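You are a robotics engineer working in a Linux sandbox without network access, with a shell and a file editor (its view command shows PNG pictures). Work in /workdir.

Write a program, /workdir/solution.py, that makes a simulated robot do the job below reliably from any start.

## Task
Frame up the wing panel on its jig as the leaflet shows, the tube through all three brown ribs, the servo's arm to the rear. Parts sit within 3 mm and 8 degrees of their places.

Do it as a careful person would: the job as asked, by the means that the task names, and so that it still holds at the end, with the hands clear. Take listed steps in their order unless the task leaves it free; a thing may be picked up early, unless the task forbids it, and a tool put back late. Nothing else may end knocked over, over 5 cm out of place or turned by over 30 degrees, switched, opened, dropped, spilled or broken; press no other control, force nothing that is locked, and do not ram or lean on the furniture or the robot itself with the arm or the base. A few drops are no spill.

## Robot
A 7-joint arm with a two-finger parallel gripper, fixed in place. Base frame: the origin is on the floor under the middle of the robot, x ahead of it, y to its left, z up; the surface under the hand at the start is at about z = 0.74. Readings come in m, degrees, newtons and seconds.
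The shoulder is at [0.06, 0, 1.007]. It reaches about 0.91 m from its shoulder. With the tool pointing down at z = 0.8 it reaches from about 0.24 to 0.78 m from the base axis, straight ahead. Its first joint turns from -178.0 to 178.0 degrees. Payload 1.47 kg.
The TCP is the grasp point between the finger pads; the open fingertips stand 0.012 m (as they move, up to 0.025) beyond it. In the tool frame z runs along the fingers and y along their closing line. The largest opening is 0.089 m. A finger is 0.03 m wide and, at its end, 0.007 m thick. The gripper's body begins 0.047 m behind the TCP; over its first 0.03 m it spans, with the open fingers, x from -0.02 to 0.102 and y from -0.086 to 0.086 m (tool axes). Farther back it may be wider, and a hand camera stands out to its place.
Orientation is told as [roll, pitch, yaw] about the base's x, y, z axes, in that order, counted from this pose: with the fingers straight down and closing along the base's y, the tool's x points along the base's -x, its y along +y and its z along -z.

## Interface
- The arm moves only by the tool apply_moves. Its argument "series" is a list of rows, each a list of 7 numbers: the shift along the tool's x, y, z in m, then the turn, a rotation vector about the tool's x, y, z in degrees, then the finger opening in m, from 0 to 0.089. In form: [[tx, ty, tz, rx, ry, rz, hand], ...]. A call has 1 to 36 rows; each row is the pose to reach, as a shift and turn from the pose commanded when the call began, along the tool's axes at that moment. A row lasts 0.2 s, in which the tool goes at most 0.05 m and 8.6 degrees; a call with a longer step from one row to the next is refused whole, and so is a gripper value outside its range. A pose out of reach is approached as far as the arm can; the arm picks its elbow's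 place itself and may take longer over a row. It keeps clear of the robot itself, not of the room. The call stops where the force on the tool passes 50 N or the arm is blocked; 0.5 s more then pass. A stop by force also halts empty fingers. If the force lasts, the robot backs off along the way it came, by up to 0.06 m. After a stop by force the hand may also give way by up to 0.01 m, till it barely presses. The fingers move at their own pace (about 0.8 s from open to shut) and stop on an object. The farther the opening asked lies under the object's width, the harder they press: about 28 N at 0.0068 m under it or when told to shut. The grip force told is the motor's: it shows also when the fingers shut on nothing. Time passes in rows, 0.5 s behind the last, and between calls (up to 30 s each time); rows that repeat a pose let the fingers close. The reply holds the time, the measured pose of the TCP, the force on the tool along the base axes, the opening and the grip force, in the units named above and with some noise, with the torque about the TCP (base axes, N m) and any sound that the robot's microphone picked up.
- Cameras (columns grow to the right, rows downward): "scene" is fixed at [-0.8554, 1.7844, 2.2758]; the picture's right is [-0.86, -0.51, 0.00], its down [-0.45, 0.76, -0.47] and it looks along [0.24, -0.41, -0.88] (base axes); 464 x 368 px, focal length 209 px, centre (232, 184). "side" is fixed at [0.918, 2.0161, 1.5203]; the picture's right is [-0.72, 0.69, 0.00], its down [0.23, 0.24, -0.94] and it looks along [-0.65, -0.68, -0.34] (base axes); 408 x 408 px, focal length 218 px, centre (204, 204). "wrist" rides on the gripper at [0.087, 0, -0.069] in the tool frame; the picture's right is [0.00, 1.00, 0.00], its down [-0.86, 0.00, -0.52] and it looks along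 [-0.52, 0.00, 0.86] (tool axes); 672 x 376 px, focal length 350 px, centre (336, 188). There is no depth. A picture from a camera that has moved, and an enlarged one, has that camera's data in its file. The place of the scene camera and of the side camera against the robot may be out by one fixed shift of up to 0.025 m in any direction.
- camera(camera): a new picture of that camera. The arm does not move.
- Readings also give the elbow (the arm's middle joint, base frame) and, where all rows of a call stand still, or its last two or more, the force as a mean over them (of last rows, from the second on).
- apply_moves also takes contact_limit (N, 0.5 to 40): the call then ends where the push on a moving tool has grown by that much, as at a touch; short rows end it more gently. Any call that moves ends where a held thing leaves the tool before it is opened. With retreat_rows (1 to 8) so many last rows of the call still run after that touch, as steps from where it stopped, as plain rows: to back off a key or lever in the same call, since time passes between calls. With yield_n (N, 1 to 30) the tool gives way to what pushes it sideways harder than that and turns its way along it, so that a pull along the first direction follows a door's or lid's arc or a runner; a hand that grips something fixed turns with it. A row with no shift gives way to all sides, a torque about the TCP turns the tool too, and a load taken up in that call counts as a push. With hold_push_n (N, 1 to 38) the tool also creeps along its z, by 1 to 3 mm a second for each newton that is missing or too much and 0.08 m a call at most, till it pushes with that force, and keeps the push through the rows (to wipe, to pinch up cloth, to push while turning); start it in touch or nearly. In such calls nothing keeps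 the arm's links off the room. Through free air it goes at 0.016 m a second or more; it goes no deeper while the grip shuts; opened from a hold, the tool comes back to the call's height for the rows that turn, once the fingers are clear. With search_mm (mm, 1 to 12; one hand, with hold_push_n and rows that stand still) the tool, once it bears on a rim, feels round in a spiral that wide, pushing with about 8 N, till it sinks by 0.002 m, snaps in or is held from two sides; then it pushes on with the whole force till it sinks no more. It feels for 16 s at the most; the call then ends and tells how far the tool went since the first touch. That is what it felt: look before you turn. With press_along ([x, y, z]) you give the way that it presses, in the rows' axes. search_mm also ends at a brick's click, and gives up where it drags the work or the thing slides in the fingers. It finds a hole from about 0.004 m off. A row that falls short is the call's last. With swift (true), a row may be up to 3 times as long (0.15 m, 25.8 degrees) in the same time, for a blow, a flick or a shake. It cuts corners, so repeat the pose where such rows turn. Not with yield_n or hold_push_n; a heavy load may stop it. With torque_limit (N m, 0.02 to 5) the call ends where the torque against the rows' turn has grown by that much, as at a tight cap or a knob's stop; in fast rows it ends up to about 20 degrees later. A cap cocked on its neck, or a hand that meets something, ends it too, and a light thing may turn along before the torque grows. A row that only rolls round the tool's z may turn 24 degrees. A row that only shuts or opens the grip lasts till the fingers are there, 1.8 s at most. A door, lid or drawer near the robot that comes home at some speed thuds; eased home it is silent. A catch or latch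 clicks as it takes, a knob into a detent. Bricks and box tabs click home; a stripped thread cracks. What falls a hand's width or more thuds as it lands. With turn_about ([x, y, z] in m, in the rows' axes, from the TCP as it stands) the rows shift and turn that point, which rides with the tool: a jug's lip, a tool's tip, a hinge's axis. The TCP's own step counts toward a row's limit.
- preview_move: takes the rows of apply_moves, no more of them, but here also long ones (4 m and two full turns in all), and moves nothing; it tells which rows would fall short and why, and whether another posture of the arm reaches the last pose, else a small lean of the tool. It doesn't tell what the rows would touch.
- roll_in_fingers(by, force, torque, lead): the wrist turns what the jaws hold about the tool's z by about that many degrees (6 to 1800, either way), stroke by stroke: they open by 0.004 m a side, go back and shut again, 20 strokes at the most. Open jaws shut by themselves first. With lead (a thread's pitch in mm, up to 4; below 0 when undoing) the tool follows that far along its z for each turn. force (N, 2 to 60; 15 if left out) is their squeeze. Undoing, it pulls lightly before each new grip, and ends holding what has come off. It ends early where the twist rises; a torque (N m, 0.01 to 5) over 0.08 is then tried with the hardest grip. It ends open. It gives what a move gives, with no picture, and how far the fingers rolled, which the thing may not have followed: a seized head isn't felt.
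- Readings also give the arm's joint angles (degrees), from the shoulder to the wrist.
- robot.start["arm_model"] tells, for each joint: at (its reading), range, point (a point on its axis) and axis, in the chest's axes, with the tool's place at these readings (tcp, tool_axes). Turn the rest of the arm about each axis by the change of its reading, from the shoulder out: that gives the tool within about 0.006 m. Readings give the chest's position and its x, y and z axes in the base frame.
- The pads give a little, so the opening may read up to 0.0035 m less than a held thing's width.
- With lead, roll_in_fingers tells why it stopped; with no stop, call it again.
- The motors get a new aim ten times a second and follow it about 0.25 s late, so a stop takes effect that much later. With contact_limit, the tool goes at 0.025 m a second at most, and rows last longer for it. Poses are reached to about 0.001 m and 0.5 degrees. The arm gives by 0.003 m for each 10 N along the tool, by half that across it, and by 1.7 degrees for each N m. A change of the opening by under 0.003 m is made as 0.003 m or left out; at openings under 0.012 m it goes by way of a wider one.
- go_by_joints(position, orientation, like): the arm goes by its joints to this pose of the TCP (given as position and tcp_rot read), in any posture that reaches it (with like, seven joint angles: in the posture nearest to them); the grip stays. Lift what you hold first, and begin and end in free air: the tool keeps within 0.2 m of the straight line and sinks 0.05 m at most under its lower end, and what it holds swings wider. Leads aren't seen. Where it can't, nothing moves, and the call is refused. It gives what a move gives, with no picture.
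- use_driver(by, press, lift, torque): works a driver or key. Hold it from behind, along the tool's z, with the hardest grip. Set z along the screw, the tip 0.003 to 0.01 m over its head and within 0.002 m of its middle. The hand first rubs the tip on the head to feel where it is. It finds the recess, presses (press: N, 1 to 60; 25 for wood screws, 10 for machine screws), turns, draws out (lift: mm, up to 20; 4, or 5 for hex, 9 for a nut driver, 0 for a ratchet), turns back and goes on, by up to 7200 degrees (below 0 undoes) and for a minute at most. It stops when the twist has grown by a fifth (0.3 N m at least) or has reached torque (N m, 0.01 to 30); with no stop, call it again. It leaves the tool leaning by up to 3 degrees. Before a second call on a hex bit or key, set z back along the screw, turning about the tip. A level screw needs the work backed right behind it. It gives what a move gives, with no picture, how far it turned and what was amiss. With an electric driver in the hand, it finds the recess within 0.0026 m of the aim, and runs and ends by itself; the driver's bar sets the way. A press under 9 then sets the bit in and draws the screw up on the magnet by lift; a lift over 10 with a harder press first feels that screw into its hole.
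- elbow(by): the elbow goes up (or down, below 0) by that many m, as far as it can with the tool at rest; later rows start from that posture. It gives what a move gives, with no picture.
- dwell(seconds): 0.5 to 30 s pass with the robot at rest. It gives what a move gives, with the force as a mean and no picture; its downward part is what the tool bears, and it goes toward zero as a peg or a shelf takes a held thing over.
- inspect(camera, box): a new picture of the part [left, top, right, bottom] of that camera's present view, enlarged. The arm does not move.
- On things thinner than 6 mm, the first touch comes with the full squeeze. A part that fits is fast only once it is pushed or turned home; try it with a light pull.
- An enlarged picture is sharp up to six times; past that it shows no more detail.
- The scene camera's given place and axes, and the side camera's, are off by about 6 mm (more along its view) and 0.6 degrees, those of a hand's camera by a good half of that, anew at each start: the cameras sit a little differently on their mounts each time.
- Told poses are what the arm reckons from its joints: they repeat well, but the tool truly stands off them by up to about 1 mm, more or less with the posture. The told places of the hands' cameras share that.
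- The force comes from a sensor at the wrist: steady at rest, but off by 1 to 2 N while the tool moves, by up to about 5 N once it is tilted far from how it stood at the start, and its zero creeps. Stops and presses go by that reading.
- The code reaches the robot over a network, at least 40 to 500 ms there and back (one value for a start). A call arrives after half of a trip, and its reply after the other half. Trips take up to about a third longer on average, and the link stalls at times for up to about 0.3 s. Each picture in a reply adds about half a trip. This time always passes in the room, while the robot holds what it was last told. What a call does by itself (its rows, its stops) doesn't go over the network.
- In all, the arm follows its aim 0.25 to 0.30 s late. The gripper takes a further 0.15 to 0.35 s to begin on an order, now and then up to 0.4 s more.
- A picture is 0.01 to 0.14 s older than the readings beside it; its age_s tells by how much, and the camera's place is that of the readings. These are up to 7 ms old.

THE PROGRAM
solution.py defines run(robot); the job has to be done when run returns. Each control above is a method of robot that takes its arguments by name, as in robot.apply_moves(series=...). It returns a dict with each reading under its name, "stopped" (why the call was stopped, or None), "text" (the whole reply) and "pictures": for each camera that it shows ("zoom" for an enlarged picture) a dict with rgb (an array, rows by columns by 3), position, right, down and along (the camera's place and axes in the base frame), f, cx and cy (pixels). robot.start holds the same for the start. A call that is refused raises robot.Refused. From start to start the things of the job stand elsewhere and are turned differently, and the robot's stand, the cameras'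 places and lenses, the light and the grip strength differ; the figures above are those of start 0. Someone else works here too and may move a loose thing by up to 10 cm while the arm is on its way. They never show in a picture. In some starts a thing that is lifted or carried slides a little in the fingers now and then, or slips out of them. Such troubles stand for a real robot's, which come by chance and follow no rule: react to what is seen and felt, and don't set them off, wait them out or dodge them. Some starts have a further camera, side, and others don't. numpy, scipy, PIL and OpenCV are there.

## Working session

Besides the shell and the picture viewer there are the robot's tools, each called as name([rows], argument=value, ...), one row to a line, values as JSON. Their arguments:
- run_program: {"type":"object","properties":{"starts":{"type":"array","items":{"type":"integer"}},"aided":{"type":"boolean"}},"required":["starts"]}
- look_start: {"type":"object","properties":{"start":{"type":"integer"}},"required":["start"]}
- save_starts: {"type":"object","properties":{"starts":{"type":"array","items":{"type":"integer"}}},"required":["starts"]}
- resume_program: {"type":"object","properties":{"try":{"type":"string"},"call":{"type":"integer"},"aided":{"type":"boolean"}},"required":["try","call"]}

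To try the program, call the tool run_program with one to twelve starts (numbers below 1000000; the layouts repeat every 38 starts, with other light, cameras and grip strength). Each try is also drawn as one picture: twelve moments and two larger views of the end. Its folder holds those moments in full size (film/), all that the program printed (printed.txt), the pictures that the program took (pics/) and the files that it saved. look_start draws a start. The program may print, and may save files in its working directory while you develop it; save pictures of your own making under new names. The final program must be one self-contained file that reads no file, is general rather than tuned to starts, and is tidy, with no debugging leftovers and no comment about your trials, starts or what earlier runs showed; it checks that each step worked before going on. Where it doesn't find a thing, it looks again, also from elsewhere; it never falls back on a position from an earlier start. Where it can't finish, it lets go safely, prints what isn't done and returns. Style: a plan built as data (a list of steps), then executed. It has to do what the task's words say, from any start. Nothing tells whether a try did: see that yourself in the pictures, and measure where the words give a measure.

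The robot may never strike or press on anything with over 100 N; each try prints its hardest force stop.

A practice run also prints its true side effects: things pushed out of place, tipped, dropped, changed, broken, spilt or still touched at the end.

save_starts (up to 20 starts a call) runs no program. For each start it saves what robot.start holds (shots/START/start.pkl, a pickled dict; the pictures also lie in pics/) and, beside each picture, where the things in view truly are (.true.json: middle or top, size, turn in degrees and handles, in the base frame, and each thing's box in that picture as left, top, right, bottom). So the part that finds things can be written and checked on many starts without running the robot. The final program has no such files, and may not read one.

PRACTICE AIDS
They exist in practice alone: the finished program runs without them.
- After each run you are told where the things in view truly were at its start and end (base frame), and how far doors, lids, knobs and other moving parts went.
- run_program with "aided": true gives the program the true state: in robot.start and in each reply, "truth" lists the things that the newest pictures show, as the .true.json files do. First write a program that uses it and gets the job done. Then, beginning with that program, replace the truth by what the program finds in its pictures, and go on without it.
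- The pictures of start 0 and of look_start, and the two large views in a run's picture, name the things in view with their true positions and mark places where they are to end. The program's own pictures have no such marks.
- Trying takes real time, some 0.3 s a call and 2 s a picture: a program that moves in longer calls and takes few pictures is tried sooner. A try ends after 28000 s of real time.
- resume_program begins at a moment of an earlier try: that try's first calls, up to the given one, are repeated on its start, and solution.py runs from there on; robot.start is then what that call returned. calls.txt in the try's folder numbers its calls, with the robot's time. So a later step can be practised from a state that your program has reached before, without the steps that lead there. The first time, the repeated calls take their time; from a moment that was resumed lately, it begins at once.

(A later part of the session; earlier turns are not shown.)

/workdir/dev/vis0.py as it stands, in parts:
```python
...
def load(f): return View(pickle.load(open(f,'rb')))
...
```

```bash
cd /workdir; ls dev dev/src runs; cat dev/build.sh; cat dev/src/10_geom.py dev/src/20_shapes.py
```

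```text
dev:
Tm.pkl
Ts.pkl
a1.py
a2.py
a3.py
a4.py
base.py
build.sh
cal0.pkl
kin.py
leaf.png
leaf_s.png
m1.png
m2.png
main.py
mont.py
obs.pkl
src
t1.py
vis0.py

dev/src:
10_geom.py
20_shapes.py
30_vision.py
40_arm.py
50_job.py

runs:
002_start1
004_start0
005_start0
006_start0
007_start0
008_start0
009_start0
010_start0
010_start16
010_start8
#!/bin/bash
# build.sh [tail]
cd /workdir/dev; cat src/*.py > main.py
if [ -n "$1" ]; then cat main.py "$@" > ../solution.py; else cp main.py ../solution.py; fi
python3 -m py_compile ../solution.py && echo built
"""Frames up the wing panel on its jig.

Lengths are in mm, angles in degrees, poses are 4 x 4 matrices. The jig's frame has its origin
in the middle of the jig's top, x towards the trailing edge, y towards the root and z up.
"""
from dataclasses import dataclass

import cv2
import numpy as np
from numpy.linalg import inv, norm
from scipy.spatial import ConvexHull
from scipy.spatial.transform import Rotation


class Trouble(Exception):
    """Something did not work out."""


# ---------------------------------------------------------------- poses

def frame(axes, origin):
    pose = np.eye(4)
    pose[:3, :3], pose[:3, 3] = axes, origin
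    return pose


def at(x=0.0, y=0.0, z=0.0, yaw=0.0, pitch=0.0, roll=0.0):
    return frame(Rotation.from_euler("xyz", [roll, pitch, yaw], degrees=True).as_matrix(), [x, y, z])


def twist(step):
    """The pose of a shift and a rotation vector."""
    return frame(Rotation.from_rotvec(step[3:6], degrees=True).as_matrix(), step[:3])


def gap(a, b):
    """The shift and rotation vector that lead from pose a to pose b, in a's axes."""
    step = inv(a) @ b
    return np.r_[step[:3, 3], Rotation.from_matrix(step[:3, :3]).as_rotvec(degrees=True)]


def apply(pose, points):
    return np.asarray(points, float) @ pose[:3, :3].T + pose[:3, 3]


def unit(vectors):
    return vectors / np.maximum(norm(vectors, axis=-1, keepdims=True), 1e-9)


def heading(pose):
    return np.degrees(np.arctan2(pose[1, 0], pose[0, 0]))


def wrap(angle):
    return (angle + 180) % 360 - 180


DOWN = at(roll=180)  # the fingers point down, the camera is on the +x side


# ---------------------------------------------------------------- shapes

def box(xs, ys, zs):
    return np.array([(x, y, z) for x in xs for y in ys for z in zs], float)


def plate(outline, half=1.5):
    """An x-z outline, thickened along y."""
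    return np.array([(x, y, z) for x, z in outline for y in (-half, half)], float)


def bar(section, half=172):
    """A y-z section, drawn out along x."""
    return np.array([(x, y, z) for y, z in section for x in (-half, half)], float)


def circle(a, b, radius, corners=24):
    turns = np.linspace(0, 2 * np.pi, corners, endpoint=False)
    return np.c_[a + radius * np.cos(turns), b + radius * np.sin(turns)]


def post(outline, low, high):
    """An x-y outline, drawn out along z."""
    return np.array([(x, y, z) for x, y in outline for z in (low, high)], float)


def dots(a, b, step):
    """Points spread along the segment from a to b, and its direction at each."""
    a, b = np.asarray(a, float), np.asarray(b, float)
    length = norm(b - a)
    count = max(int(length / step), 3 if length > 2.5 else 1)
    return a + np.outer((np.arange(count) + 0.5) / count, b - a), np.tile(unit(b - a), (count, 1))


class Solid:
    """A union of convex pieces that rays can be cast against."""

    def __init__(self, pieces):
        faces = [np.unique(ConvexHull(piece).equations.round(5), axis=0) for piece in pieces]
        most = max(map(len, faces))
        self.faces = np.array([np.resize(planes, (most, 4)) for planes in faces])
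        self.corners = np.vstack(pieces)

    def hit(self, eye, points, swell=0.0):
        """Where the ray from eye through each point first enters: 1 at the point, inf for a miss."""
        slope = self.faces[..., :3] @ (points - eye).T
        height = (self.faces[..., :3] @ eye + self.faces[..., 3] - swell)[..., None]
        crossing = -height / np.where(abs(slope) < 1e-9, 1e-9, slope)
        enter = np.where(slope <= -1e-9, crossing, 0).max(1)
        leave = np.where(slope > -1e-9, crossing, np.inf).min(1)
        return np.where(enter < leave, enter, np.inf).min(0)


class Shape(Solid):
    """A part's solid with its paint and points along its edges. Its origin is under its middle."""

    def __init__(self, paint, pieces):
        super().__init__(pieces)
        self.paint, self.pieces = paint, pieces
        self.hull = Solid([self.corners])
        rows = []
        for piece in pieces:
            hull = ConvexHull(piece)
            for i, neighbours in enumerate(hull.neighbors):
                for k, j in enumerate(neighbours):
                    one, two = hull.equations[i, :3], hull.equations[j, :3]
                    if i < j and one @ two < 0.9999:
                        points, along = dots(*piece[np.delete(hull.simplices[i], k)], 2.5)
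                        rows.append(np.c_[points, along, np.tile(np.r_[one, two], (len(points), 1))])
        self.edges = np.vstack(rows).reshape(-1, 4, 3)

    def outline(self, eye):
        """Points of the silhouette seen from eye, with their edge's and their outward direction."""
        points, along, one, two = self.edges.transpose(1, 0, 2)
        sight = eye - points
        rim = (one * sight).sum(1) * (two * sight).sum(1) < 0
        points, along, normal = points[rim], along[rim], (one + two)[rim]
        out = unit(np.cross(along, sight[rim]))
        out *= np.sign((out * normal).sum(1))[:, None]
        free = np.isinf(self.hit(eye, points + 0.15 * out)) & np.isinf(self.hit(eye, points + 0.8 * out))
        return points[free], along[free], out[free]


def rib_shape(paint):
    return Shape(paint, [plate(outline) for outline in (
        [(-62, 0), (-62, 14), (-54, 20), (-44, 23.5), (-37, 24.4), (-36.2, 23.4), (-36.2, 0)],
        [(-36.2, 0), (-36.2, 19), (-33.75, 19), (-33.75, 0)],
        [(-33.75, 8.2), (-33.75, 19), (-30.25, 19), (-30.25, 8.2)],
        [(-30.25, 0), (-30.25, 19), (-27.8, 19), (-27.8, 0)],
        [(-27.8, 0), (-27.8, 24), (-27, 25), (-16, 24.8), (4, 22.5), (24, 19), (36.25, 15.7), (36.25, 0)],
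        [(36.25, 6.2), (36.25, 15.7), (39.75, 14.8), (39.75, 6.2)],
        [(39.75, 0), (39.75, 14.8), (62, 9), (62, 0)])])


def spar_shape(paint, height):
    """A comb: a rail with teeth between the slots for the ribs."""
    stops = np.r_[-173.75, STATIONS, 173.75]
    teeth = [(a + 1.75, b - 1.75) for a, b in zip(stops, stops[1:])]
    return Shape(paint, [box((-172, 172), (-1.5, 1.5), (0, height / 2))] + [
        plate([(a, height / 2), (a, height - 1), (a + (a > -172), height),
               (b - (b < 172), height), (b, height - 1), (b, height / 2)]) for a, b in teeth])


STATIONS = np.arange(160, -161, -40)  # the ribs' places along the span, from the root on
MAT = -12                             # the height of the mat that the jig and the racks stand on

ROOT_RIB, WING_RIB = rib_shape("wood"), rib_shape("wood")
TALL_SPAR, LOW_SPAR = spar_shape("wood", 16), spar_shape("wood", 12)
TOP_SPAR = Shape("black", [box((-172, 172), (-4, 4), (0, 6))])
LEADING_EDGE = Shape("wood", [bar([(5.5, 0), (5.5, 14), (0, 12.2), (-4, 8.6), (-5.5, 5), (-5.3, 1.5), (-4, 0)])])
TRAILING_EDGE = Shape("wood", [bar([(-13, 0), (-13, 9), (13, 2.5), (13, 0)])])
TUBE = Shape("black", [bar(circle(0, 4, 4), 75)])
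MOUNT = Shape("yellow", [box((-31.5, 31.5), (-17.5, 17.5), (0, 2.5)),
                         box((-16.5, 16.5), (-10.5, 10.5), (2.5, 11.5)),
                         box((21, 26), (-6, 6), (2.5, 20))])
SERVO = Shape("black", [box((-11.5, 11.5), (-6, 6), (0, 23.5)),
                        box((-16, 16), (-5.8, 5.8), (9, 10.6)),
                        post(circle(5.5, 0, 5.5, 12), 23.5, 27.5),
                        post([(2, -2), (2, 2), (3.5, 3), (21, 2.2), (22, 1.2), (22, -1.2), (21, -2.2), (3.5, -3)],
                             28, 30)])


def jig_lines():
    """The thin white lines of the plan on the jig."""
    lines = [((x, -170), (x, 170)) for x in (-76.9, 83.9)]
    lines += [((x, y - 35), (x, y - 5)) for x in (-66.15, -37.9, -34.2, 32.05, 36.05, 58.05) for y in STATIONS[:-1]]
    lines += [((a, y + side), (b, y + side)) for y in STATIONS[3:] for side in (-1.87, 1.87)
              for a, b in ((-63, -41), (-31, 29), (39, 55))]
    lines += [((a, y), (b, y)) for y in (-171.7, 172) for a, b in ((-75, -68), (60, 82))]
    return [np.vstack(rows) for rows in zip(*[dots((*a, 0), (*b, 0), 4) for a, b in lines])]


def jig_borders():
    """The borders of the jig's blue: points, their directions, and the way out of the blue."""
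    borders = [((-88, 190), (100, 190)), ((100, 190), (100, -190)), ((100, -190), (-100, -190)),
               ((-100, -190), (-100, 118)), ((-90, 122), (-90, 188)),
               ((-31, -76.2), (29.4, -76.2)), ((29.4, -76.2), (29.4, -43.8)),
               ((29.4, -43.8), (-31, -43.8)), ((-31, -43.8), (-31, -76.2))]
    borders += [((-60 * side - 4, y + 2.2 * side), (60 * side - 4, y + 2.2 * side))[::-1]
                for y in STATIONS[:3] for side in (-1, 1)]
    points, along = [np.vstack(rows) for rows in zip(*[dots((*a, 0), (*b, 0), 4) for a, b in borders])]
    return points, along, np.cross([0, 0, 1], along)


JIG_LINES, JIG_BORDERS = jig_lines(), jig_borders()
JIG = Solid([box((-100, 100), (-190, 190), (MAT, 0))])
JIG_FITTINGS = Solid([box((x - 8, x + 8), (y * 164, y * 178.5), (0, 9)) for x in (-36, 34) for y in (-1, 1)]
                     + [box((x - 3, x + 3), (y - 3, y + 3), (0, 9)) for x, y in
                        [(x, y) for x in (-80.5, 87.5) for y in (-145, -60, 60, 145)]
                        + [(x, y) for x in (-71.5, 67.5) for y in (-175.5, 175.5)]])


def finger_length(opening):
    """How far the fingertips stand beyond the TCP."""
    return np.interp(opening, (0, 25, 60, 89), (21.0, 20.5, 16.0, 8.0))


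def fingers(opening):
    """What the fingers hide, in the tool's frame."""
    tip, inner = finger_length(opening), opening / 2
    return Solid([box(xs, (side * inner, side * (inner + thick)), (-60, tip - back)) for side in (-1, 1)
                  for xs, thick, back in (((-15, 15), 7.5, 0), ((-15, 15), 15, 12), ((-20, 20), 45, 22))])
```

```bash
cd /workdir; cat dev/src/30_vision.py
```

```text
# ---------------------------------------------------------------- pictures

JIG_BLUE = np.array([88, 123, 168])
PAINTS = {  # per paint: a measure that is higher on it than round it, and the least step at its edge
    "wood": (lambda r, g, b: (r - b) / (r + b + 10), 0.12),
    "yellow": (lambda r, g, b: np.clip((r - b) / (r + b + 10), 0.2, 1), 0.12),
    "black": (lambda r, g, b: -np.log(np.sqrt((r - g) ** 2 + (g - b) ** 2) + 15), 0.25),
    "blue": (lambda r, g, b: (b - np.maximum(r, g)) / (b + np.maximum(r, g) + 10), 0.07),
    "line": (lambda r, g, b: np.log(r + g + b + 30), 0.03),
}


class View:
    """A picture of the hand camera, with the place of the camera and of what hides things from it."""

    def __init__(self, picture, balance, mounting):
        self.rgb = cv2.GaussianBlur(picture["rgb"].astype(np.float32), (0, 0), 0.6) * np.float32(balance)
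        self.f, self.centre = picture["f"], np.array([picture["cx"], picture["cy"]]) - 0.5
        axes = Rotation.from_matrix(np.transpose([picture[k] for k in ("right", "down", "along")]))
        self.told = frame(axes.as_matrix(), np.array(picture["position"]) * 1000)
        self.pose = self.told @ mounting
        self.screens = []  # (solid, pose) of the fingers
        self.channels = {}

    def channel(self, paint):
        if paint not in self.channels:
            self.channels[paint] = PAINTS[paint][0](*cv2.split(self.rgb)).astype(np.float32)
        return self.channels[paint]

    def pixels(self, points, pose=np.eye(4)):
        """Where points given in the frame pose show; those behind the camera fall far outside."""
        seen = apply(inv(self.pose) @ pose, points)
        return seen[..., :2] / np.maximum(seen[..., 2:], 1e-3) * self.f + self.centre

    def inside(self, pixels, margin=0):
        return ((pixels > margin) & (pixels < np.array(self.rgb.shape[1::-1]) - 1 - margin)).all(-1)

    def ground(self, pixels, height):
        """The points at that height which show at these pixels."""
        rays = np.c_[(pixels - self.centre) / self.f, np.ones(len(pixels))] @ self.pose[:3, :3].T
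        return self.pose[:3, 3] + rays * ((height - self.pose[2, 3]) / np.minimum(rays[:, 2], -1e-3))[:, None]

    def hit(self, solid, pose, points, swell=0.0):
        back = inv(pose)
        return solid.hit(apply(back, self.pose[:3, 3]), apply(back, points), swell)

    def clear(self, points, screens, swell=0.8):
        """Which points are in the picture and hidden neither by the fingers nor by these screens."""
        free = self.inside(self.pixels(points), 3)
        for solid, pose in [*self.screens, *screens]:
            free[free] = self.hit(solid, pose, points[free], swell) > 1
        return free

    def trace(self, paint, pose, points, along, out, reach):
        """Looks across each point's edge, reach to either side, for the paint's border or a thin line."""
        spots = self.pixels(points, pose)
        tangent = unit(self.pixels(points + 0.1 * along, pose) - spots)
        normal = tangent[:, ::-1] * (-1, 1)
        if out is not None:
            normal *= np.sign(((self.pixels(points + 0.1 * out, pose) - spots) * normal).sum(1))[:, None]
        scale = self.f / apply(inv(self.pose) @ pose, points)[:, 2]
        span = max(reach * np.median(scale), 1.5)
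        steps = np.arange(-np.ceil(span) - 3, np.ceil(span) + 3.1, 0.5)
        grid = np.float32(spots[:, None] + normal[:, None] * steps[:, None])
        profile = np.mean([cv2.remap(self.channel(paint), grid + np.float32(k * tangent[:, None]), None,
                                     cv2.INTER_LINEAR, borderMode=cv2.BORDER_REPLICATE) for k in (-1, 0, 1)], 0)
        before, middle, after = profile[:, :-10], profile[:, 5:-5], profile[:, 10:]
        if out is None:
            answer, strength = middle - (before + after) / 2, middle - np.maximum(before, after)
        else:
            answer, strength = profile[:, 3:-7] - profile[:, 7:-3], before - after
        steps = steps[6:-6]
        left, peak, right = answer[:, :-2], answer[:, 1:-1], answer[:, 2:]
        good = (peak >= left) & (peak > right) & (peak > 0) & (strength[:, 1:-1] > PAINTS[paint][1])
        best = np.arange(len(points)), np.argmax(good * peak * np.exp(-(steps / span) ** 2), 1)
        bend = np.minimum(left[best] - 2 * peak[best] + right[best], -1e-9)
        shift = steps[best[1]] + np.clip(0.25 * (left[best] - right[best]) / bend, -0.5, 0.5)
        found = good[best]
        return Match(self, points[found], (spots + normal * shift[:, None])[found], normal[found], scale[found],
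                     len(points))


@dataclass
class Match:
    """Points of a model and the edges found for them in one view."""
    view: View
    points: np.ndarray
    spots: np.ndarray
    normals: np.ndarray
    scales: np.ndarray
    sought: int

    def misses(self, pose):
        return ((self.view.pixels(self.points, pose) - self.spots) * self.normals).sum(1) / self.scales


def solve(misses, spread, start, width):
    """The step that makes the misses small, outliers aside, where it is expected within spread of zero."""
    step, stiffness = start.copy(), np.diag(1 / np.square(spread))
    for _ in range(5):
        miss = misses(step)
        slopes = np.transpose([(misses(step + 0.01 * nudge) - miss) / 0.01 for nudge in np.eye(len(step))])
        weighted = slopes.T / (1 + (miss / width) ** 2) / 0.3 ** 2
        step -= np.linalg.solve(weighted @ slopes + stiffness, weighted @ miss + stiffness @ step)
    return step


@dataclass
class Fit:
    """A fitted pose, the share of the model's visible points that lie on an edge there, and their number."""
    pose: np.ndarray
    share: float
    count: int
    matches: list


def fit(match, guess, spread, reaches, pivot=np.eye(4)):
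    """Moves a model from guess onto the edges that match(pose, reach) finds; spread is in pivot's axes."""
    def posed(step):
        return guess @ pivot @ twist(step) @ inv(pivot)

    step = np.zeros(6)
    for reach in reaches:
        matches = match(posed(step), reach)
        if sum(len(m.points) for m in matches) < 8:
            return Fit(guess, 0.0, 0, [])
        step = solve(lambda s: np.concatenate([m.misses(posed(s)) for m in matches]), spread, step, reach / 2.5)
    count = sum(np.sum(abs(m.misses(posed(step))) < 0.45) for m in matches)
    return Fit(posed(step), count / sum(m.sought for m in matches), int(count), matches)


def fit_shape(views, shape, guess, spread, reaches, others=(), pivot=np.eye(4)):
    """Fits a part's silhouette. others are the (shape, pose) of parts that may hide it or blend with it."""
    def match(pose, reach):
        matches = []
        for view in views:
            points, along, out = shape.outline(apply(inv(pose), view.pose[:3, 3]))
            beside = apply(pose, points + 0.5 * out)
            free = view.clear(beside, [], swell=0.0) & view.clear(apply(pose, points - 0.5 * out), [], swell=0.0)
            for other, place in others:
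                depth = view.hit(other.hull, place, beside[free], 0.3)
                free[free] = np.isinf(depth) if other.paint == shape.paint else depth > 0.98
            if free.any():
                matches.append(view.trace(shape.paint, pose, points[free], along[free], out[free], reach))
        return matches

    return fit(match, guess, spread, reaches, pivot)


def fit_jig(view, guess, others=(), rough=0):
    """Fits the jig by its printed lines; if it may be rough mm off, by the borders of its blue first."""
    screens = [(shape.hull, place) for shape, place in others]

    def matcher(paint, points, along, out=None):
        def match(pose, reach):
            free = view.clear(apply(pose, points), [*screens, (JIG_FITTINGS, pose)])
            if not free.any():
                return []
            return [view.trace(paint, pose, points[free], along[free], None if out is None else out[free], reach)]
        return match

    if rough:
        guess = fit(matcher("blue", *JIG_BORDERS), guess, (rough, rough, rough, 0.3, 0.3, 2),
                    (rough, rough / 2, 2, 1.5)).pose
    return fit(matcher("line", *JIG_LINES), guess, (2, 2, 2, 0.1, 0.1, 0.5), (1.5, 1, 0.7))


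def blobs(mask):
    """The pixels of each connected patch of a mask, the largest first."""
    count, labels, stats, _ = cv2.connectedComponentsWithStats(np.uint8(mask))
    for label in sorted(range(1, count), key=lambda k: -stats[k, cv2.CC_STAT_AREA]):
        yield np.argwhere(labels == label)[:, ::-1]


def rectangle(points):
    """The middle, length, width and heading of the smallest rectangle round some points."""
    middle, (a, b), angle = cv2.minAreaRect(np.float32(points[:, :2]))
    return np.array(middle), max(a, b), min(a, b), angle + 90 * (b > a)


def spot_jig(view, height):
    """The rough pose of the jig if the largest blue patch is all of it, and that patch's middle."""
    blue = view.channel("blue") > 0.05
    patch = next(blobs(cv2.morphologyEx(np.uint8(blue), cv2.MORPH_CLOSE, np.ones((7, 7)))), ())
    if len(patch) < 1500:
        return None, None
    middle, length, width, angle = rectangle(view.ground(patch, height))
    if abs(length - 380) > 30 or abs(width - 200) > 20:
        return None, middle
    poses = [at(*middle, height, angle + turn) for turn in (90, -90)]
    bays = [np.clip(view.pixels([0, -60, 0], pose).astype(int), 0, np.array(blue.shape[::-1]) - 1) for pose in poses]
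    return poses[np.argmax([view.channel("wood")[row, column] for column, row in bays])], middle
```

```bash
cd /workdir; cat dev/src/40_arm.py dev/src/50_job.py dev/t1.py; ls dev/src/0*; cat dev/src/0*
```

```text
# ---------------------------------------------------------------- the arm and its camera

OPEN, SHUT = 89.0, 0.0
SHOULDER_REACH = 628  # how far from the shoulder the wrist's bend may go with the elbow still bent


class Arm:
    """Straight moves of the tool, in the base frame."""

    def __init__(self, robot):
        self.robot, self.opening = robot, OPEN
        self.read(robot.start)
        self.aim = self.pose
        self.shoulder = (np.array(robot.start["arm_model"]["point"][1]) + robot.start["chest position"]) * 1000

    def read(self, reply):
        self.reply = reply
        roll, pitch, yaw = reply["tcp_rot"]
        self.pose = at(*np.array(reply["position"]) * 1000, yaw, pitch, roll) @ at(pitch=180)
        self.width = reply["grip_width"] * 1000
        self.force = np.array(reply.get("mean force") or reply["contact_force"])
        return reply

    def reaches(self, pose):
        """Whether the tool can take this pose without stretching the arm out."""
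        arm = apply(pose, (0, 0, -247)) - self.shoulder
        along = arm @ pose[:3, 2]
        return np.hypot(along, norm(arm - along * pose[:3, 2]) - 76) < SHOULDER_REACH

    def move(self, goal, pace=35.0, turn=7.0, rest=2, **options):
        """Goes straight to goal, by pace mm or turn degrees a row. Tells whether nothing stopped it."""
        while True:
            way = gap(self.aim, goal)
            count = int(max(norm(way[:3]) / pace, norm(way[3:]) / turn)) + 1
            rows = [way * k / count for k in range(1, min(count, 32) + 1)]
            last = count <= 32
            series = [[*map(float, row[:3] / 1000), *map(float, row[3:]), self.opening / 1000]
                      for row in rows + rows[-1:] * (rest * last)]
            reply = self.read(self.robot.apply_moves(series=series, **options))
            self.aim = self.aim @ twist(rows[-1])
            if reply["stopped"] or norm(gap(self.aim, self.pose)[:3]) > 8:
                self.aim = self.pose
                return False
            if last:
                return True

    def go(self, goal, **options):
        """A move through free air."""
        if not self.move(goal, **options):
            raise Trouble(f"the arm did not get through ({self.reply['stopped'] or 'out of reach'})")

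    def rise(self, by, **options):
        self.go(at(z=by) @ self.aim, **options)

    def grip(self, opening):
        self.opening = float(opening)
        self.move(self.aim, rest=0)

    def wait(self):
        self.read(self.robot.dwell(seconds=0.5))

    def wrist_turn(self, pose):
        """The last joint's angle at this pose, if the elbow stands upright."""
        return wrap(self.bearing(pose) - heading(pose))

    def bearing(self, pose):
        x, y, _ = apply(pose, (0, 0, -247)) - self.shoulder
        return np.degrees(np.arctan2(y, x))

    def swing(self, goal):
        """Goes to goal by the joints, into the posture with the elbow upright. High over the table only."""
        roll, pitch, yaw = Rotation.from_matrix((goal @ at(pitch=180))[:3, :3]).as_euler("xyz", degrees=True)
        like = [self.bearing(goal), 10, 0, 110, 0, 60, np.clip(self.wrist_turn(goal), -170, 170)]
        try:
            self.read(self.robot.go_by_joints(position=[float(v) for v in goal[:3, 3] / 1000],
                                              orientation=[float(roll), float(pitch), float(yaw)],
                                              like=[float(v) for v in like]))
        except self.robot.Refused as refusal:
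            raise Trouble(f"the arm cannot get there ({refusal})")
        self.wait()
        self.aim = goal if norm(gap(goal, self.pose)[:3]) < 3 else self.pose
        if self.reply["stopped"]:
            raise Trouble(f"the arm was stopped ({self.reply['stopped']})")


class Eye:
    """The hand camera, and how it really sits on the hand."""

    def __init__(self, arm):
        self.arm, self.balance, self.mounting = arm, np.ones(3), np.eye(4)
        self.seat = inv(arm.pose) @ View(arm.robot.start["pictures"]["wrist"], self.balance, self.mounting).told

    def view(self, picture):
        view = View(picture, self.balance, self.mounting)
        view.tool = view.told @ inv(self.seat)
        view.screens = [(fingers(self.arm.width), view.tool)]
        return view

    def look(self):
        return self.view(self.arm.robot.camera(camera="wrist")["pictures"]["wrist"])

    def zoom(self, wide, points, margin=12):
        """An enlarged picture of the part of the wide view that holds these points."""
        spots, size = wide.pixels(points), np.array(wide.rgb.shape[1::-1])
        low = np.clip(spots.min(0) - margin, 0, size - 30)
        high = np.clip(spots.max(0) + margin, low + 30, size)
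        reply = self.arm.robot.inspect(camera="wrist", box=[int(v) for v in (*low, *high)])
        return self.view(reply["pictures"]["zoom"])

    def stance(self, target, distance, yaw, pitch=0.0, above=8.0):
        """The tool's pose from which target shows that far away, that many degrees over the picture's middle."""
        tool = at(yaw=yaw, pitch=pitch) @ DOWN
        camera = tool @ self.seat @ self.mounting @ at(roll=above)
        return at(*(np.asarray(target) - apply(camera, (0, 0, distance)))) @ tool


# ---------------------------------------------------------------- the job

TABLE = 740  # about the height of the table


class Builder:
    def __init__(self, robot):
        self.arm = Arm(robot)
        self.eye = Eye(self.arm)
        self.jig = None

    def find_jig(self):
        """Looks from the start, then from above each blue patch, then round the table."""
        view = self.eye.view(self.arm.robot.start["pictures"]["wrist"])
        lookouts = [apply(at(yaw=yaw), (520, 0, 0))[:2] for yaw in (0, -40, 40, -80, 80)]
        _, middle = spot_jig(view, TABLE - 2 * MAT)
        for _ in range(10):
            if middle is None and not lookouts:
                break
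            x, y = lookouts.pop(0) if middle is None else middle
            self.arm.swing(self.eye.stance((x, y, TABLE), 400, np.degrees(np.arctan2(y, x)), -20))
            view = self.eye.look()
            pose, seen = spot_jig(view, TABLE - 2 * MAT)
            if pose is not None:
                spots = view.pixels(JIG_LINES[0] + (0, 0, 0), pose)
                self.jig = pose
                return
            middle = seen if seen is not None and norm(seen - (x, y)) > 30 else None
        raise Trouble("the jig is not to be seen")

    def calibrate(self):
        """Finds the camera's seat and colour cast and the jig's pose from views of the jig all round."""
        sights, seats = [], []
        for distance, yaw, pitch in ((270, 0, -25), (200, 0, -30), (200, 0, 5), (210, 90, -25), (210, 90, 10),
                                     (210, -90, 10), (210, -90, -25)):
            self.arm.swing(self.eye.stance(self.jig[:3, 3], distance, heading(self.jig) + yaw, pitch))
            view = self.eye.look()
            seats.append(gap(self.eye.seat, inv(self.arm.pose) @ view.told))
            found = fit_jig(view, self.jig, rough=12)
            if found.share > 0.5:
                sights += found.matches
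                self.jig = found.pose
        if len(sights) < 5:
            raise Trouble("the jig's plan cannot be made out")

        def misses(step):
            for sight in sights:
                sight.view.pose = sight.view.told @ twist(step)
            return np.concatenate([sight.misses(self.jig @ twist(step[6:])) for sight in sights])

        step = np.zeros(12)
        for width in (10, 1, 0.3):
            step = solve(misses, (5, 5, 5, 1, 1, 1) * 2, step, width)
        misses(step)
        self.jig = self.jig @ twist(step[6:])
        self.eye.mounting = twist(step)
        self.eye.seat = self.eye.seat @ twist(np.mean(seats, 0))
        view = sights[0].view
        spots = view.pixels([(x, y - 20, 0) for x in (-50, 10, 45, 70) for y in STATIONS[:-1]], self.jig)
        columns, rows = spots[view.inside(spots)].astype(int).T
        blue = np.median(view.rgb[rows, columns], 0) / JIG_BLUE
        self.eye.balance = blue.mean() / blue


import pickle,time
np.set_printoptions(precision=2,suppress=True,linewidth=170)
def sh(T): return gap(np.eye(4),T)
def run(robot):
    b=Builder(robot);a=b.arm
    global fit_jig
    fj=fit_jig
    def fit_jig(*x,**k):
        t=time.process_time();f=fj(*x,**k);print('jig',round(f.share,2),f.count,sh(f.pose),round(time.process_time()-t,2),a.reply['joint angles']);return f
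    b.find_jig();print(sh(b.jig))
    b.calibrate();print('JIG',sh(b.jig),'X',sh(b.eye.mounting),'cam',(b.eye.seat@b.eye.mounting)[:3,3],b.eye.balance)
    a.swing(b.jig@at(0,0,120)@DOWN)
    for w in (0,12,26,40,60,89):
        a.grip(w)
        a.go(b.jig@at(0,0,finger_length(w)+7)@DOWN)
        f0=a.force
        v=b.eye.look();J=fit_jig(v,b.jig).pose
        ok=a.move(at(z=-14)@a.aim,pace=0.5,contact_limit=3.0,rest=0)
        if w==0: print(a.reply['text'])
        z1=(inv(J)@a.pose)[2,3];f1=a.force
        a.wait()
        print('touch',w,a.width,ok,z1,f1-f0,(inv(J)@a.pose)[2,3],a.force-f0)
        a.rise(15);print(gap(a.aim,a.pose))
    for bx in ([306,0,366,260],[286,100,386,200],[0,100,672,160]):
        p=robot.inspect(camera='wrist',box=bx)['pictures']['zoom'];print(bx,p['rgb'].shape,p['f'],p['cx'],p['cy'])ls: cannot access 'dev/src/0*': No such file or directory
cat: 'dev/src/0*': No such file or directory
```

```bash
cd /workdir; ls runs/010_start0 runs/010_start0/pics runs/007_start0; cat runs/010_start0/printed.txt | cut -c1-250; cat shots/0/pics/000_scene.true.json | head -c 5000
```

```text
runs/007_start0:
calls.txt
film
film.png
front.pkl
front.png
leaf.pkl
leaf.png
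pics
printed.txt
ribside.pkl
ribside.png
solution.py
strips.pkl
strips.png
strips2.pkl
strips2.png

runs/010_start0:
calls.txt
film
film.png
pics
printed.txt
solution.py

runs/010_start0/pics:
000_scene.json
000_scene.png
000_side.json
000_side.png
000_wrist.json
000_wrist.png
003_wrist.json
003_wrist.png
007_wrist.json
007_wrist.png
010_wrist.json
010_wrist.png
014_wrist.json
014_wrist.png
018_wrist.json
018_wrist.png
021_wrist.json
021_wrist.png
025_wrist.json
025_wrist.png
028_wrist.json
028_wrist.png
034_wrist.json
034_wrist.png
041_wrist.json
041_wrist.png
048_wrist.json
048_wrist.png
055_wrist.json
055_wrist.png
062_wrist.json
062_wrist.png
069_wrist.json
069_wrist.png
074_zoom.json
074_zoom.png
075_zoom.json
075_zoom.png
076_zoom.json
076_zoom.png
[519.99 -89.47 764.     0.     0.     0.07]
jig 1.0 786 [520.12 -89.59 756.02  -0.07   0.17   0.03] 0.03 [-39.4, -25.1, 26.4, 153.0, 34.8, 29.2, -40.7]
jig 0.99 687 [520.65 -89.7  756.11  -0.02   0.1    0.05] 0.03 [33.3, -14.1, -59.4, 162.2, -37.4, -2.5, 9.5]
jig 1.0 701 [517.41 -89.74 756.05   0.02   0.08   0.06] 0.03 [-11.8, 10.2, 1.2, 120.1, -1.5, 54.5, -9.6]
jig 0.99 575 [517.74 -88.92 756.18   0.02   0.04   0.1 ] 0.02 [-31.7, 17.4, 5.0, 112.8, 23.1, 63.5, -129.8]
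jig 0.52 339 [517.22 -93.71 753.81  -1.69  -0.58   0.34] 0.02 [-12.2, 4.9, 6.9, 127.2, -14.0, 47.8, -86.1]
jig 1.0 513 [519.42 -88.67 756.23   0.07   0.01   0.06] 0.02 [-17.0, 8.6, -0.3, 121.9, 11.8, 53.3, 65.0]
jig 0.99 472 [519.51 -92.33 756.03   0.01  -0.09   0.08] 0.02 [27.9, 9.0, -22.5, 126.5, -28.0, 51.3, 114.6]
JIG [518.62 -90.54 761.47  -0.01   0.09   0.09] X [ 0.79  2.41 -5.16  0.07  0.02 -0.03] cam [ 86.83   1.04 -75.43] [0.92 1.   1.1 ]
jig 1.0 341 [518.78 -90.64 761.61   0.06   0.04   0.07] 0.01 [-11.4, 16.3, 0.3, 129.0, -0.3, 34.9, -11.1]
time: 40.5
position: [0.5187, -0.0906, 0.7853]
tcp_rot: [0.1, -0.1, -179.9]
contact_force: [-0.6, -0.1, 0.7]
moment: [0.04, -0.06, -0.01]
grip_width: 0.0
gripper_force: 22.9
joint angles: [-11.4, 16.9, 0.3, 129.0, -0.3, 34.2, -11.1]
elbow: [0.1929, -0.027, 1.2719]
joints allow a turn about the tool's z of: [230.0, -200.0]
chest position: [-0.0, 0.0, 1.0071]
chest axes: [[1.0, 0.0, 0.0], [0.0, 1.0, 0.0], [0.0, 0.0, 1.0]]
stopped in row 13: the force on the tool changed by as much as was asked; the commanded pose now lies on the row's line, as far along as the tool got
touch 0 0.0 False 23.69237469692871 [-0.89  0.3   0.86] 23.79254966976214 [-0.71  0.26  0.63]
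[-0.4  0.2 -0.4  0.   0.   0. ]
jig 1.0 341 [518.74 -90.64 761.67   0.07   0.02   0.09] 0.01 [-11.4, 16.4, 0.2, 128.9, -0.3, 34.8, -11.1]
touch 12 12.0 False 24.631527922277428 [-0.39  0.03  0.75] 24.63171584723034 [-0.16  0.    0.43]
[-0.1 -0.1  0.6  0.   0.   0. ]
jig 1.0 322 [518.68 -90.43 761.4    0.06   0.02   0.08] 0.01 [-11.3, 16.4, 0.2, 129.0, -0.3, 34.7, -11.0]
touch 26 25.9 False 24.802734774461328 [-0.21  0.08  0.47] 24.802819923974425 [-0.11  0.08  0.17]
[ 0.1  0.9  0.1 -0.1 -0.   0. ]
jig 1.0 311 [518.58 -90.68 761.45   0.06   0.05   0.09] 0.01 [-11.3, 16.8, 0.2, 128.8, -0.2, 34.5, -11.1]
touch 40 40.0 False 23.654063691727288 [-0.26 -0.25  0.99] 23.754346918115857 [-0.24 -0.13  0.78]
[-0.3 -0.2  0.7 -0.1 -0.   0. ]
jig 1.0 285 [518.72 -90.46 761.36   0.06   0.05   0.09] 0.01 [-11.3, 17.0, 0.1, 129.0, -0.2, 34.0, -11.1]
touch 60 60.0 False 20.637158550737126 [-0.26  0.13  0.83] 20.637247189071218 [-0.26  0.11  0.69]
[ 0.1 -0.1 -0.2 -0.1 -0.   0. ]
jig 1.0 305 [518.66 -90.75 761.44   0.05   0.09   0.09] 0.01 [-11.2, 18.0, 0.1, 129.1, -0.2, 32.9, -11.1]
touch 89 88.8 False 11.855585549829811 [-0.51  0.07  0.58] 11.855734141475637 [-0.47 -0.03  0.45]
[ 0.4  0.   0.3 -0.1 -0.   0. ]
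[306, 0, 366, 260] (376, 672, 3) 506.0 336.0 271.9
[286, 100, 386, 200] (376, 672, 3) 1315.6 336.0 330.9
[0, 100, 672, 160] (376, 672, 3) 349.9 336.0 188.0
{"time_s": 0.0, "things": [{"name": "tall slotted spar", "centre": [0.5, -0.316, 0.757], "size": [0.344, 0.003, 0.016], "yaw": 0.0, "tilt": 0, "foot_top_z": [0.749, 0.765], "box": [212, 57, 236, 67]}, {"name": "root rib", "centre": [0.411, 0.248, 0.761], "size": [0.003, 0.124, 0.025], "yaw": -90.0, "tilt": 0, "foot_top_z": [0.749, 0.774]}, {"name": "root rib", "centre": [0.576, 0.211, 0.761], "size": [0.003, 0.124, 0.025], "yaw": -90.0, "tilt": 0, "foot_top_z": [0.749, 0.774]}, {"name": "root rib", "centre": [0.411, 0.137, 0.761], "size": [0.003, 0.124, 0.025], "yaw": -90.0, "tilt": 0, "foot_top_z": [0.749, 0.774]}, {"name": "wing rib", "centre": [0.411, 0.285, 0.761], "size": [0.003, 0.124, 0.025], "yaw": -90.0, "tilt": 0, "foot_top_z": [0.749, 0.774]}, {"name": "wing rib", "centre": [0.411, 0.211, 0.761], "size": [0.003, 0.124, 0.025], "yaw": -90.0, "tilt": 0, "foot_top_z": [0.749, 0.774]}, {"name": "wing rib", "centre": [0.411, 0.174, 0.761], "size": [0.003, 0.124, 0.025], "yaw": -90.0, "tilt": 0, "foot_top_z": [0.749, 0.774]}, {"name": "wing rib", "centre": [0.576, 0.285, 0.761], "size": [0.003, 0.124, 0.025], "yaw": -90.0, "tilt": 0, "foot_top_z": [0.749, 0.774]}, {"name": "wing rib", "centre": [0.576, 0.248, 0.761], "size": [0.003, 0.124, 0.025], "yaw": -90.0, "tilt": 0, "foot_top_z": [0.749, 0.774]}, {"name": "wing rib", "centre": [0.576, 0.174, 0.761], "size": [0.003, 0.124, 0.025], "yaw": -90.0, "tilt": 0, "foot_top_z": [0.749, 0.774]}, {"name": "carbon joiner tube", "centre": [0.37, 0.02, 0.761], "size": [0.15, 0.008, 0.008], "yaw": -90.0, "tilt": 0, "foot_top_z": [0.757, 0.765]}, {"name": "carbon top spar",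 "centre": [0.5, -0.384, 0.762], "size": [0.344, 0.008, 0.006], "yaw": 0.0, "tilt": 0, "foot_top_z": [0.759, 0.765]}, {"name": "leading edge strip", "centre": [0.5, -0.418, 0.766], "size": [0.344, 0.011, 0.014], "yaw": 0.0, "tilt": 0, "foot_top_z": [0.759, 0.773], "box": [216, 52, 241, 62]}, {"name": "trailing edge strip", "centre": [0.5, -0.464, 0.763], "size": [0.344, 0.026, 0.009], "yaw": 0.0, "tilt": 0, "foot_top_z": [0.759, 0.768], "box": [218, 51, 243, 60]}, {"name": "sunscreen", "centre": [0.365, 0.535, 0.781], "size": [0.04, 0.026, 0.082], "yaw": -100.0, "tilt": 0, "foot_top_z": [0.74, 0.822]}, {"name": "wing jig", "centre": [0.52, -0.09, 0.759], "size": [0.38, 0.2, 0.021], "yaw": -90.0, "tilt": 0, "foot_top_z": [0.749, 0.77], "box": [196, 60, 228, 84]}]}
```

View /workdir/dev/leaf.png

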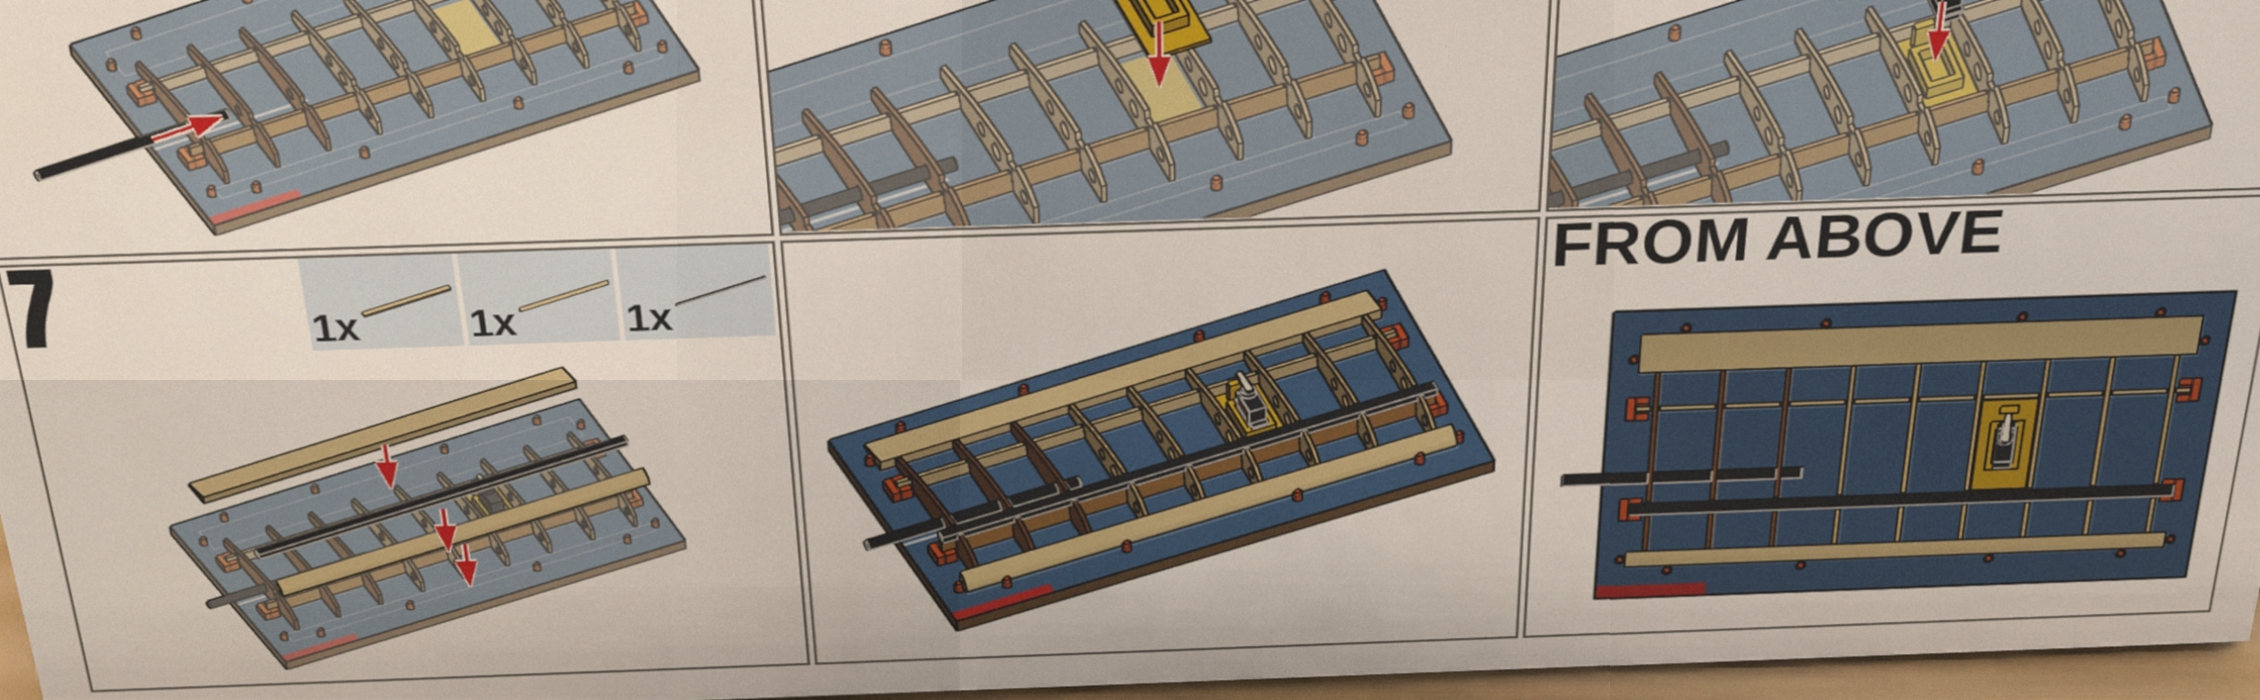

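```bash
cd /workdir; cat > dev/b1.py <<'E'
import json,glob,numpy as np
kit=('spar','rib','tube','strip','jig')
for s in range(38):
    T={}
    allt=[]
    for f in glob.glob(f'shots/{s}/pics/*.true.json'):
        for t in json.load(open(f))['things']:
            T[(t['name'],tuple(t['centre']))]=t
    J=[t for t in T.values() if t['name']=='wing jig']
    if not J: print(s,'no jig');continue
    J=J[0];a=np.radians(J['yaw']+90);R=np.array([[np.cos(a),np.sin(a)],[-np.sin(a),np.cos(a)]])
    out=[]
    for t in T.values():
        if any(k in t['name'] for k in kit): continue
        p=R@(np.array(t['centre'][:2])-J['centre'][:2])*1000
        out.append(f"{t['name']}({p[0]:.0f},{p[1]:.0f},h{t['foot_top_z'][1]*1000-761:.0f}"+(f",y{t['yaw']:.0f}" if 'servo' in t['name'] else f",s{max(t['size'][:2])*1000:.0f}")+")")
    print(s,[round(v*1000) for v in J['centre'][:2]],' '.join(out))
E
python3 dev/b1.py
```

```text
0 [520, -90] sunscreen(-155,625,h61,s40)
1 no jig
2 [670, -90] servo mount(-194,-61,h8,y-78) wing servo(-171,-148,h18,y28) green kit board(-20,0,h1,s800)
3 no jig
4 [620, -90] servo mount(-166,-72,h8,y-138) wing servo(-164,-191,h18,y-3)
5 no jig
6 no jig
7 no jig
8 no jig
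9 [570, 10] servo mount(-188,27,h8,y2) green kit board(-20,0,h1,s800)
10 no jig
11 no jig
12 no jig
13 no jig
14 no jig
15 no jig
16 [481, -396] green kit board(-20,0,h1,s800)
17 no jig
18 no jig
19 no jig
20 no jig
21 [570, -40] servo mount(-163,-69,h8,y149) wing servo(-149,-157,h18,y107) green kit board(-20,0,h1,s800)
22 no jig
23 no jig
24 no jig
25 no jig
26 no jig
27 no jig
28 [570, -90] servo mount(-172,-152,h8,y-153) green kit board(-20,0,h1,s800)
29 [670, -140] servo mount(-155,-39,h8,y0) wing servo(-188,-193,h18,y130) green kit board(-20,0,h1,s800)
30 no jig
31 no jig
32 no jig
33 [570, -40] servo mount(-190,-87,h8,y127) wing servo(-201,-171,h18,y50) green kit board(-20,0,h1,s800)
34 no jig
35 no jig
36 [620, 10] servo mount(-198,-17,h8,y27) wing servo(-147,-154,h18,y29) green kit board(-20,0,h1,s800)
37 no jig
```

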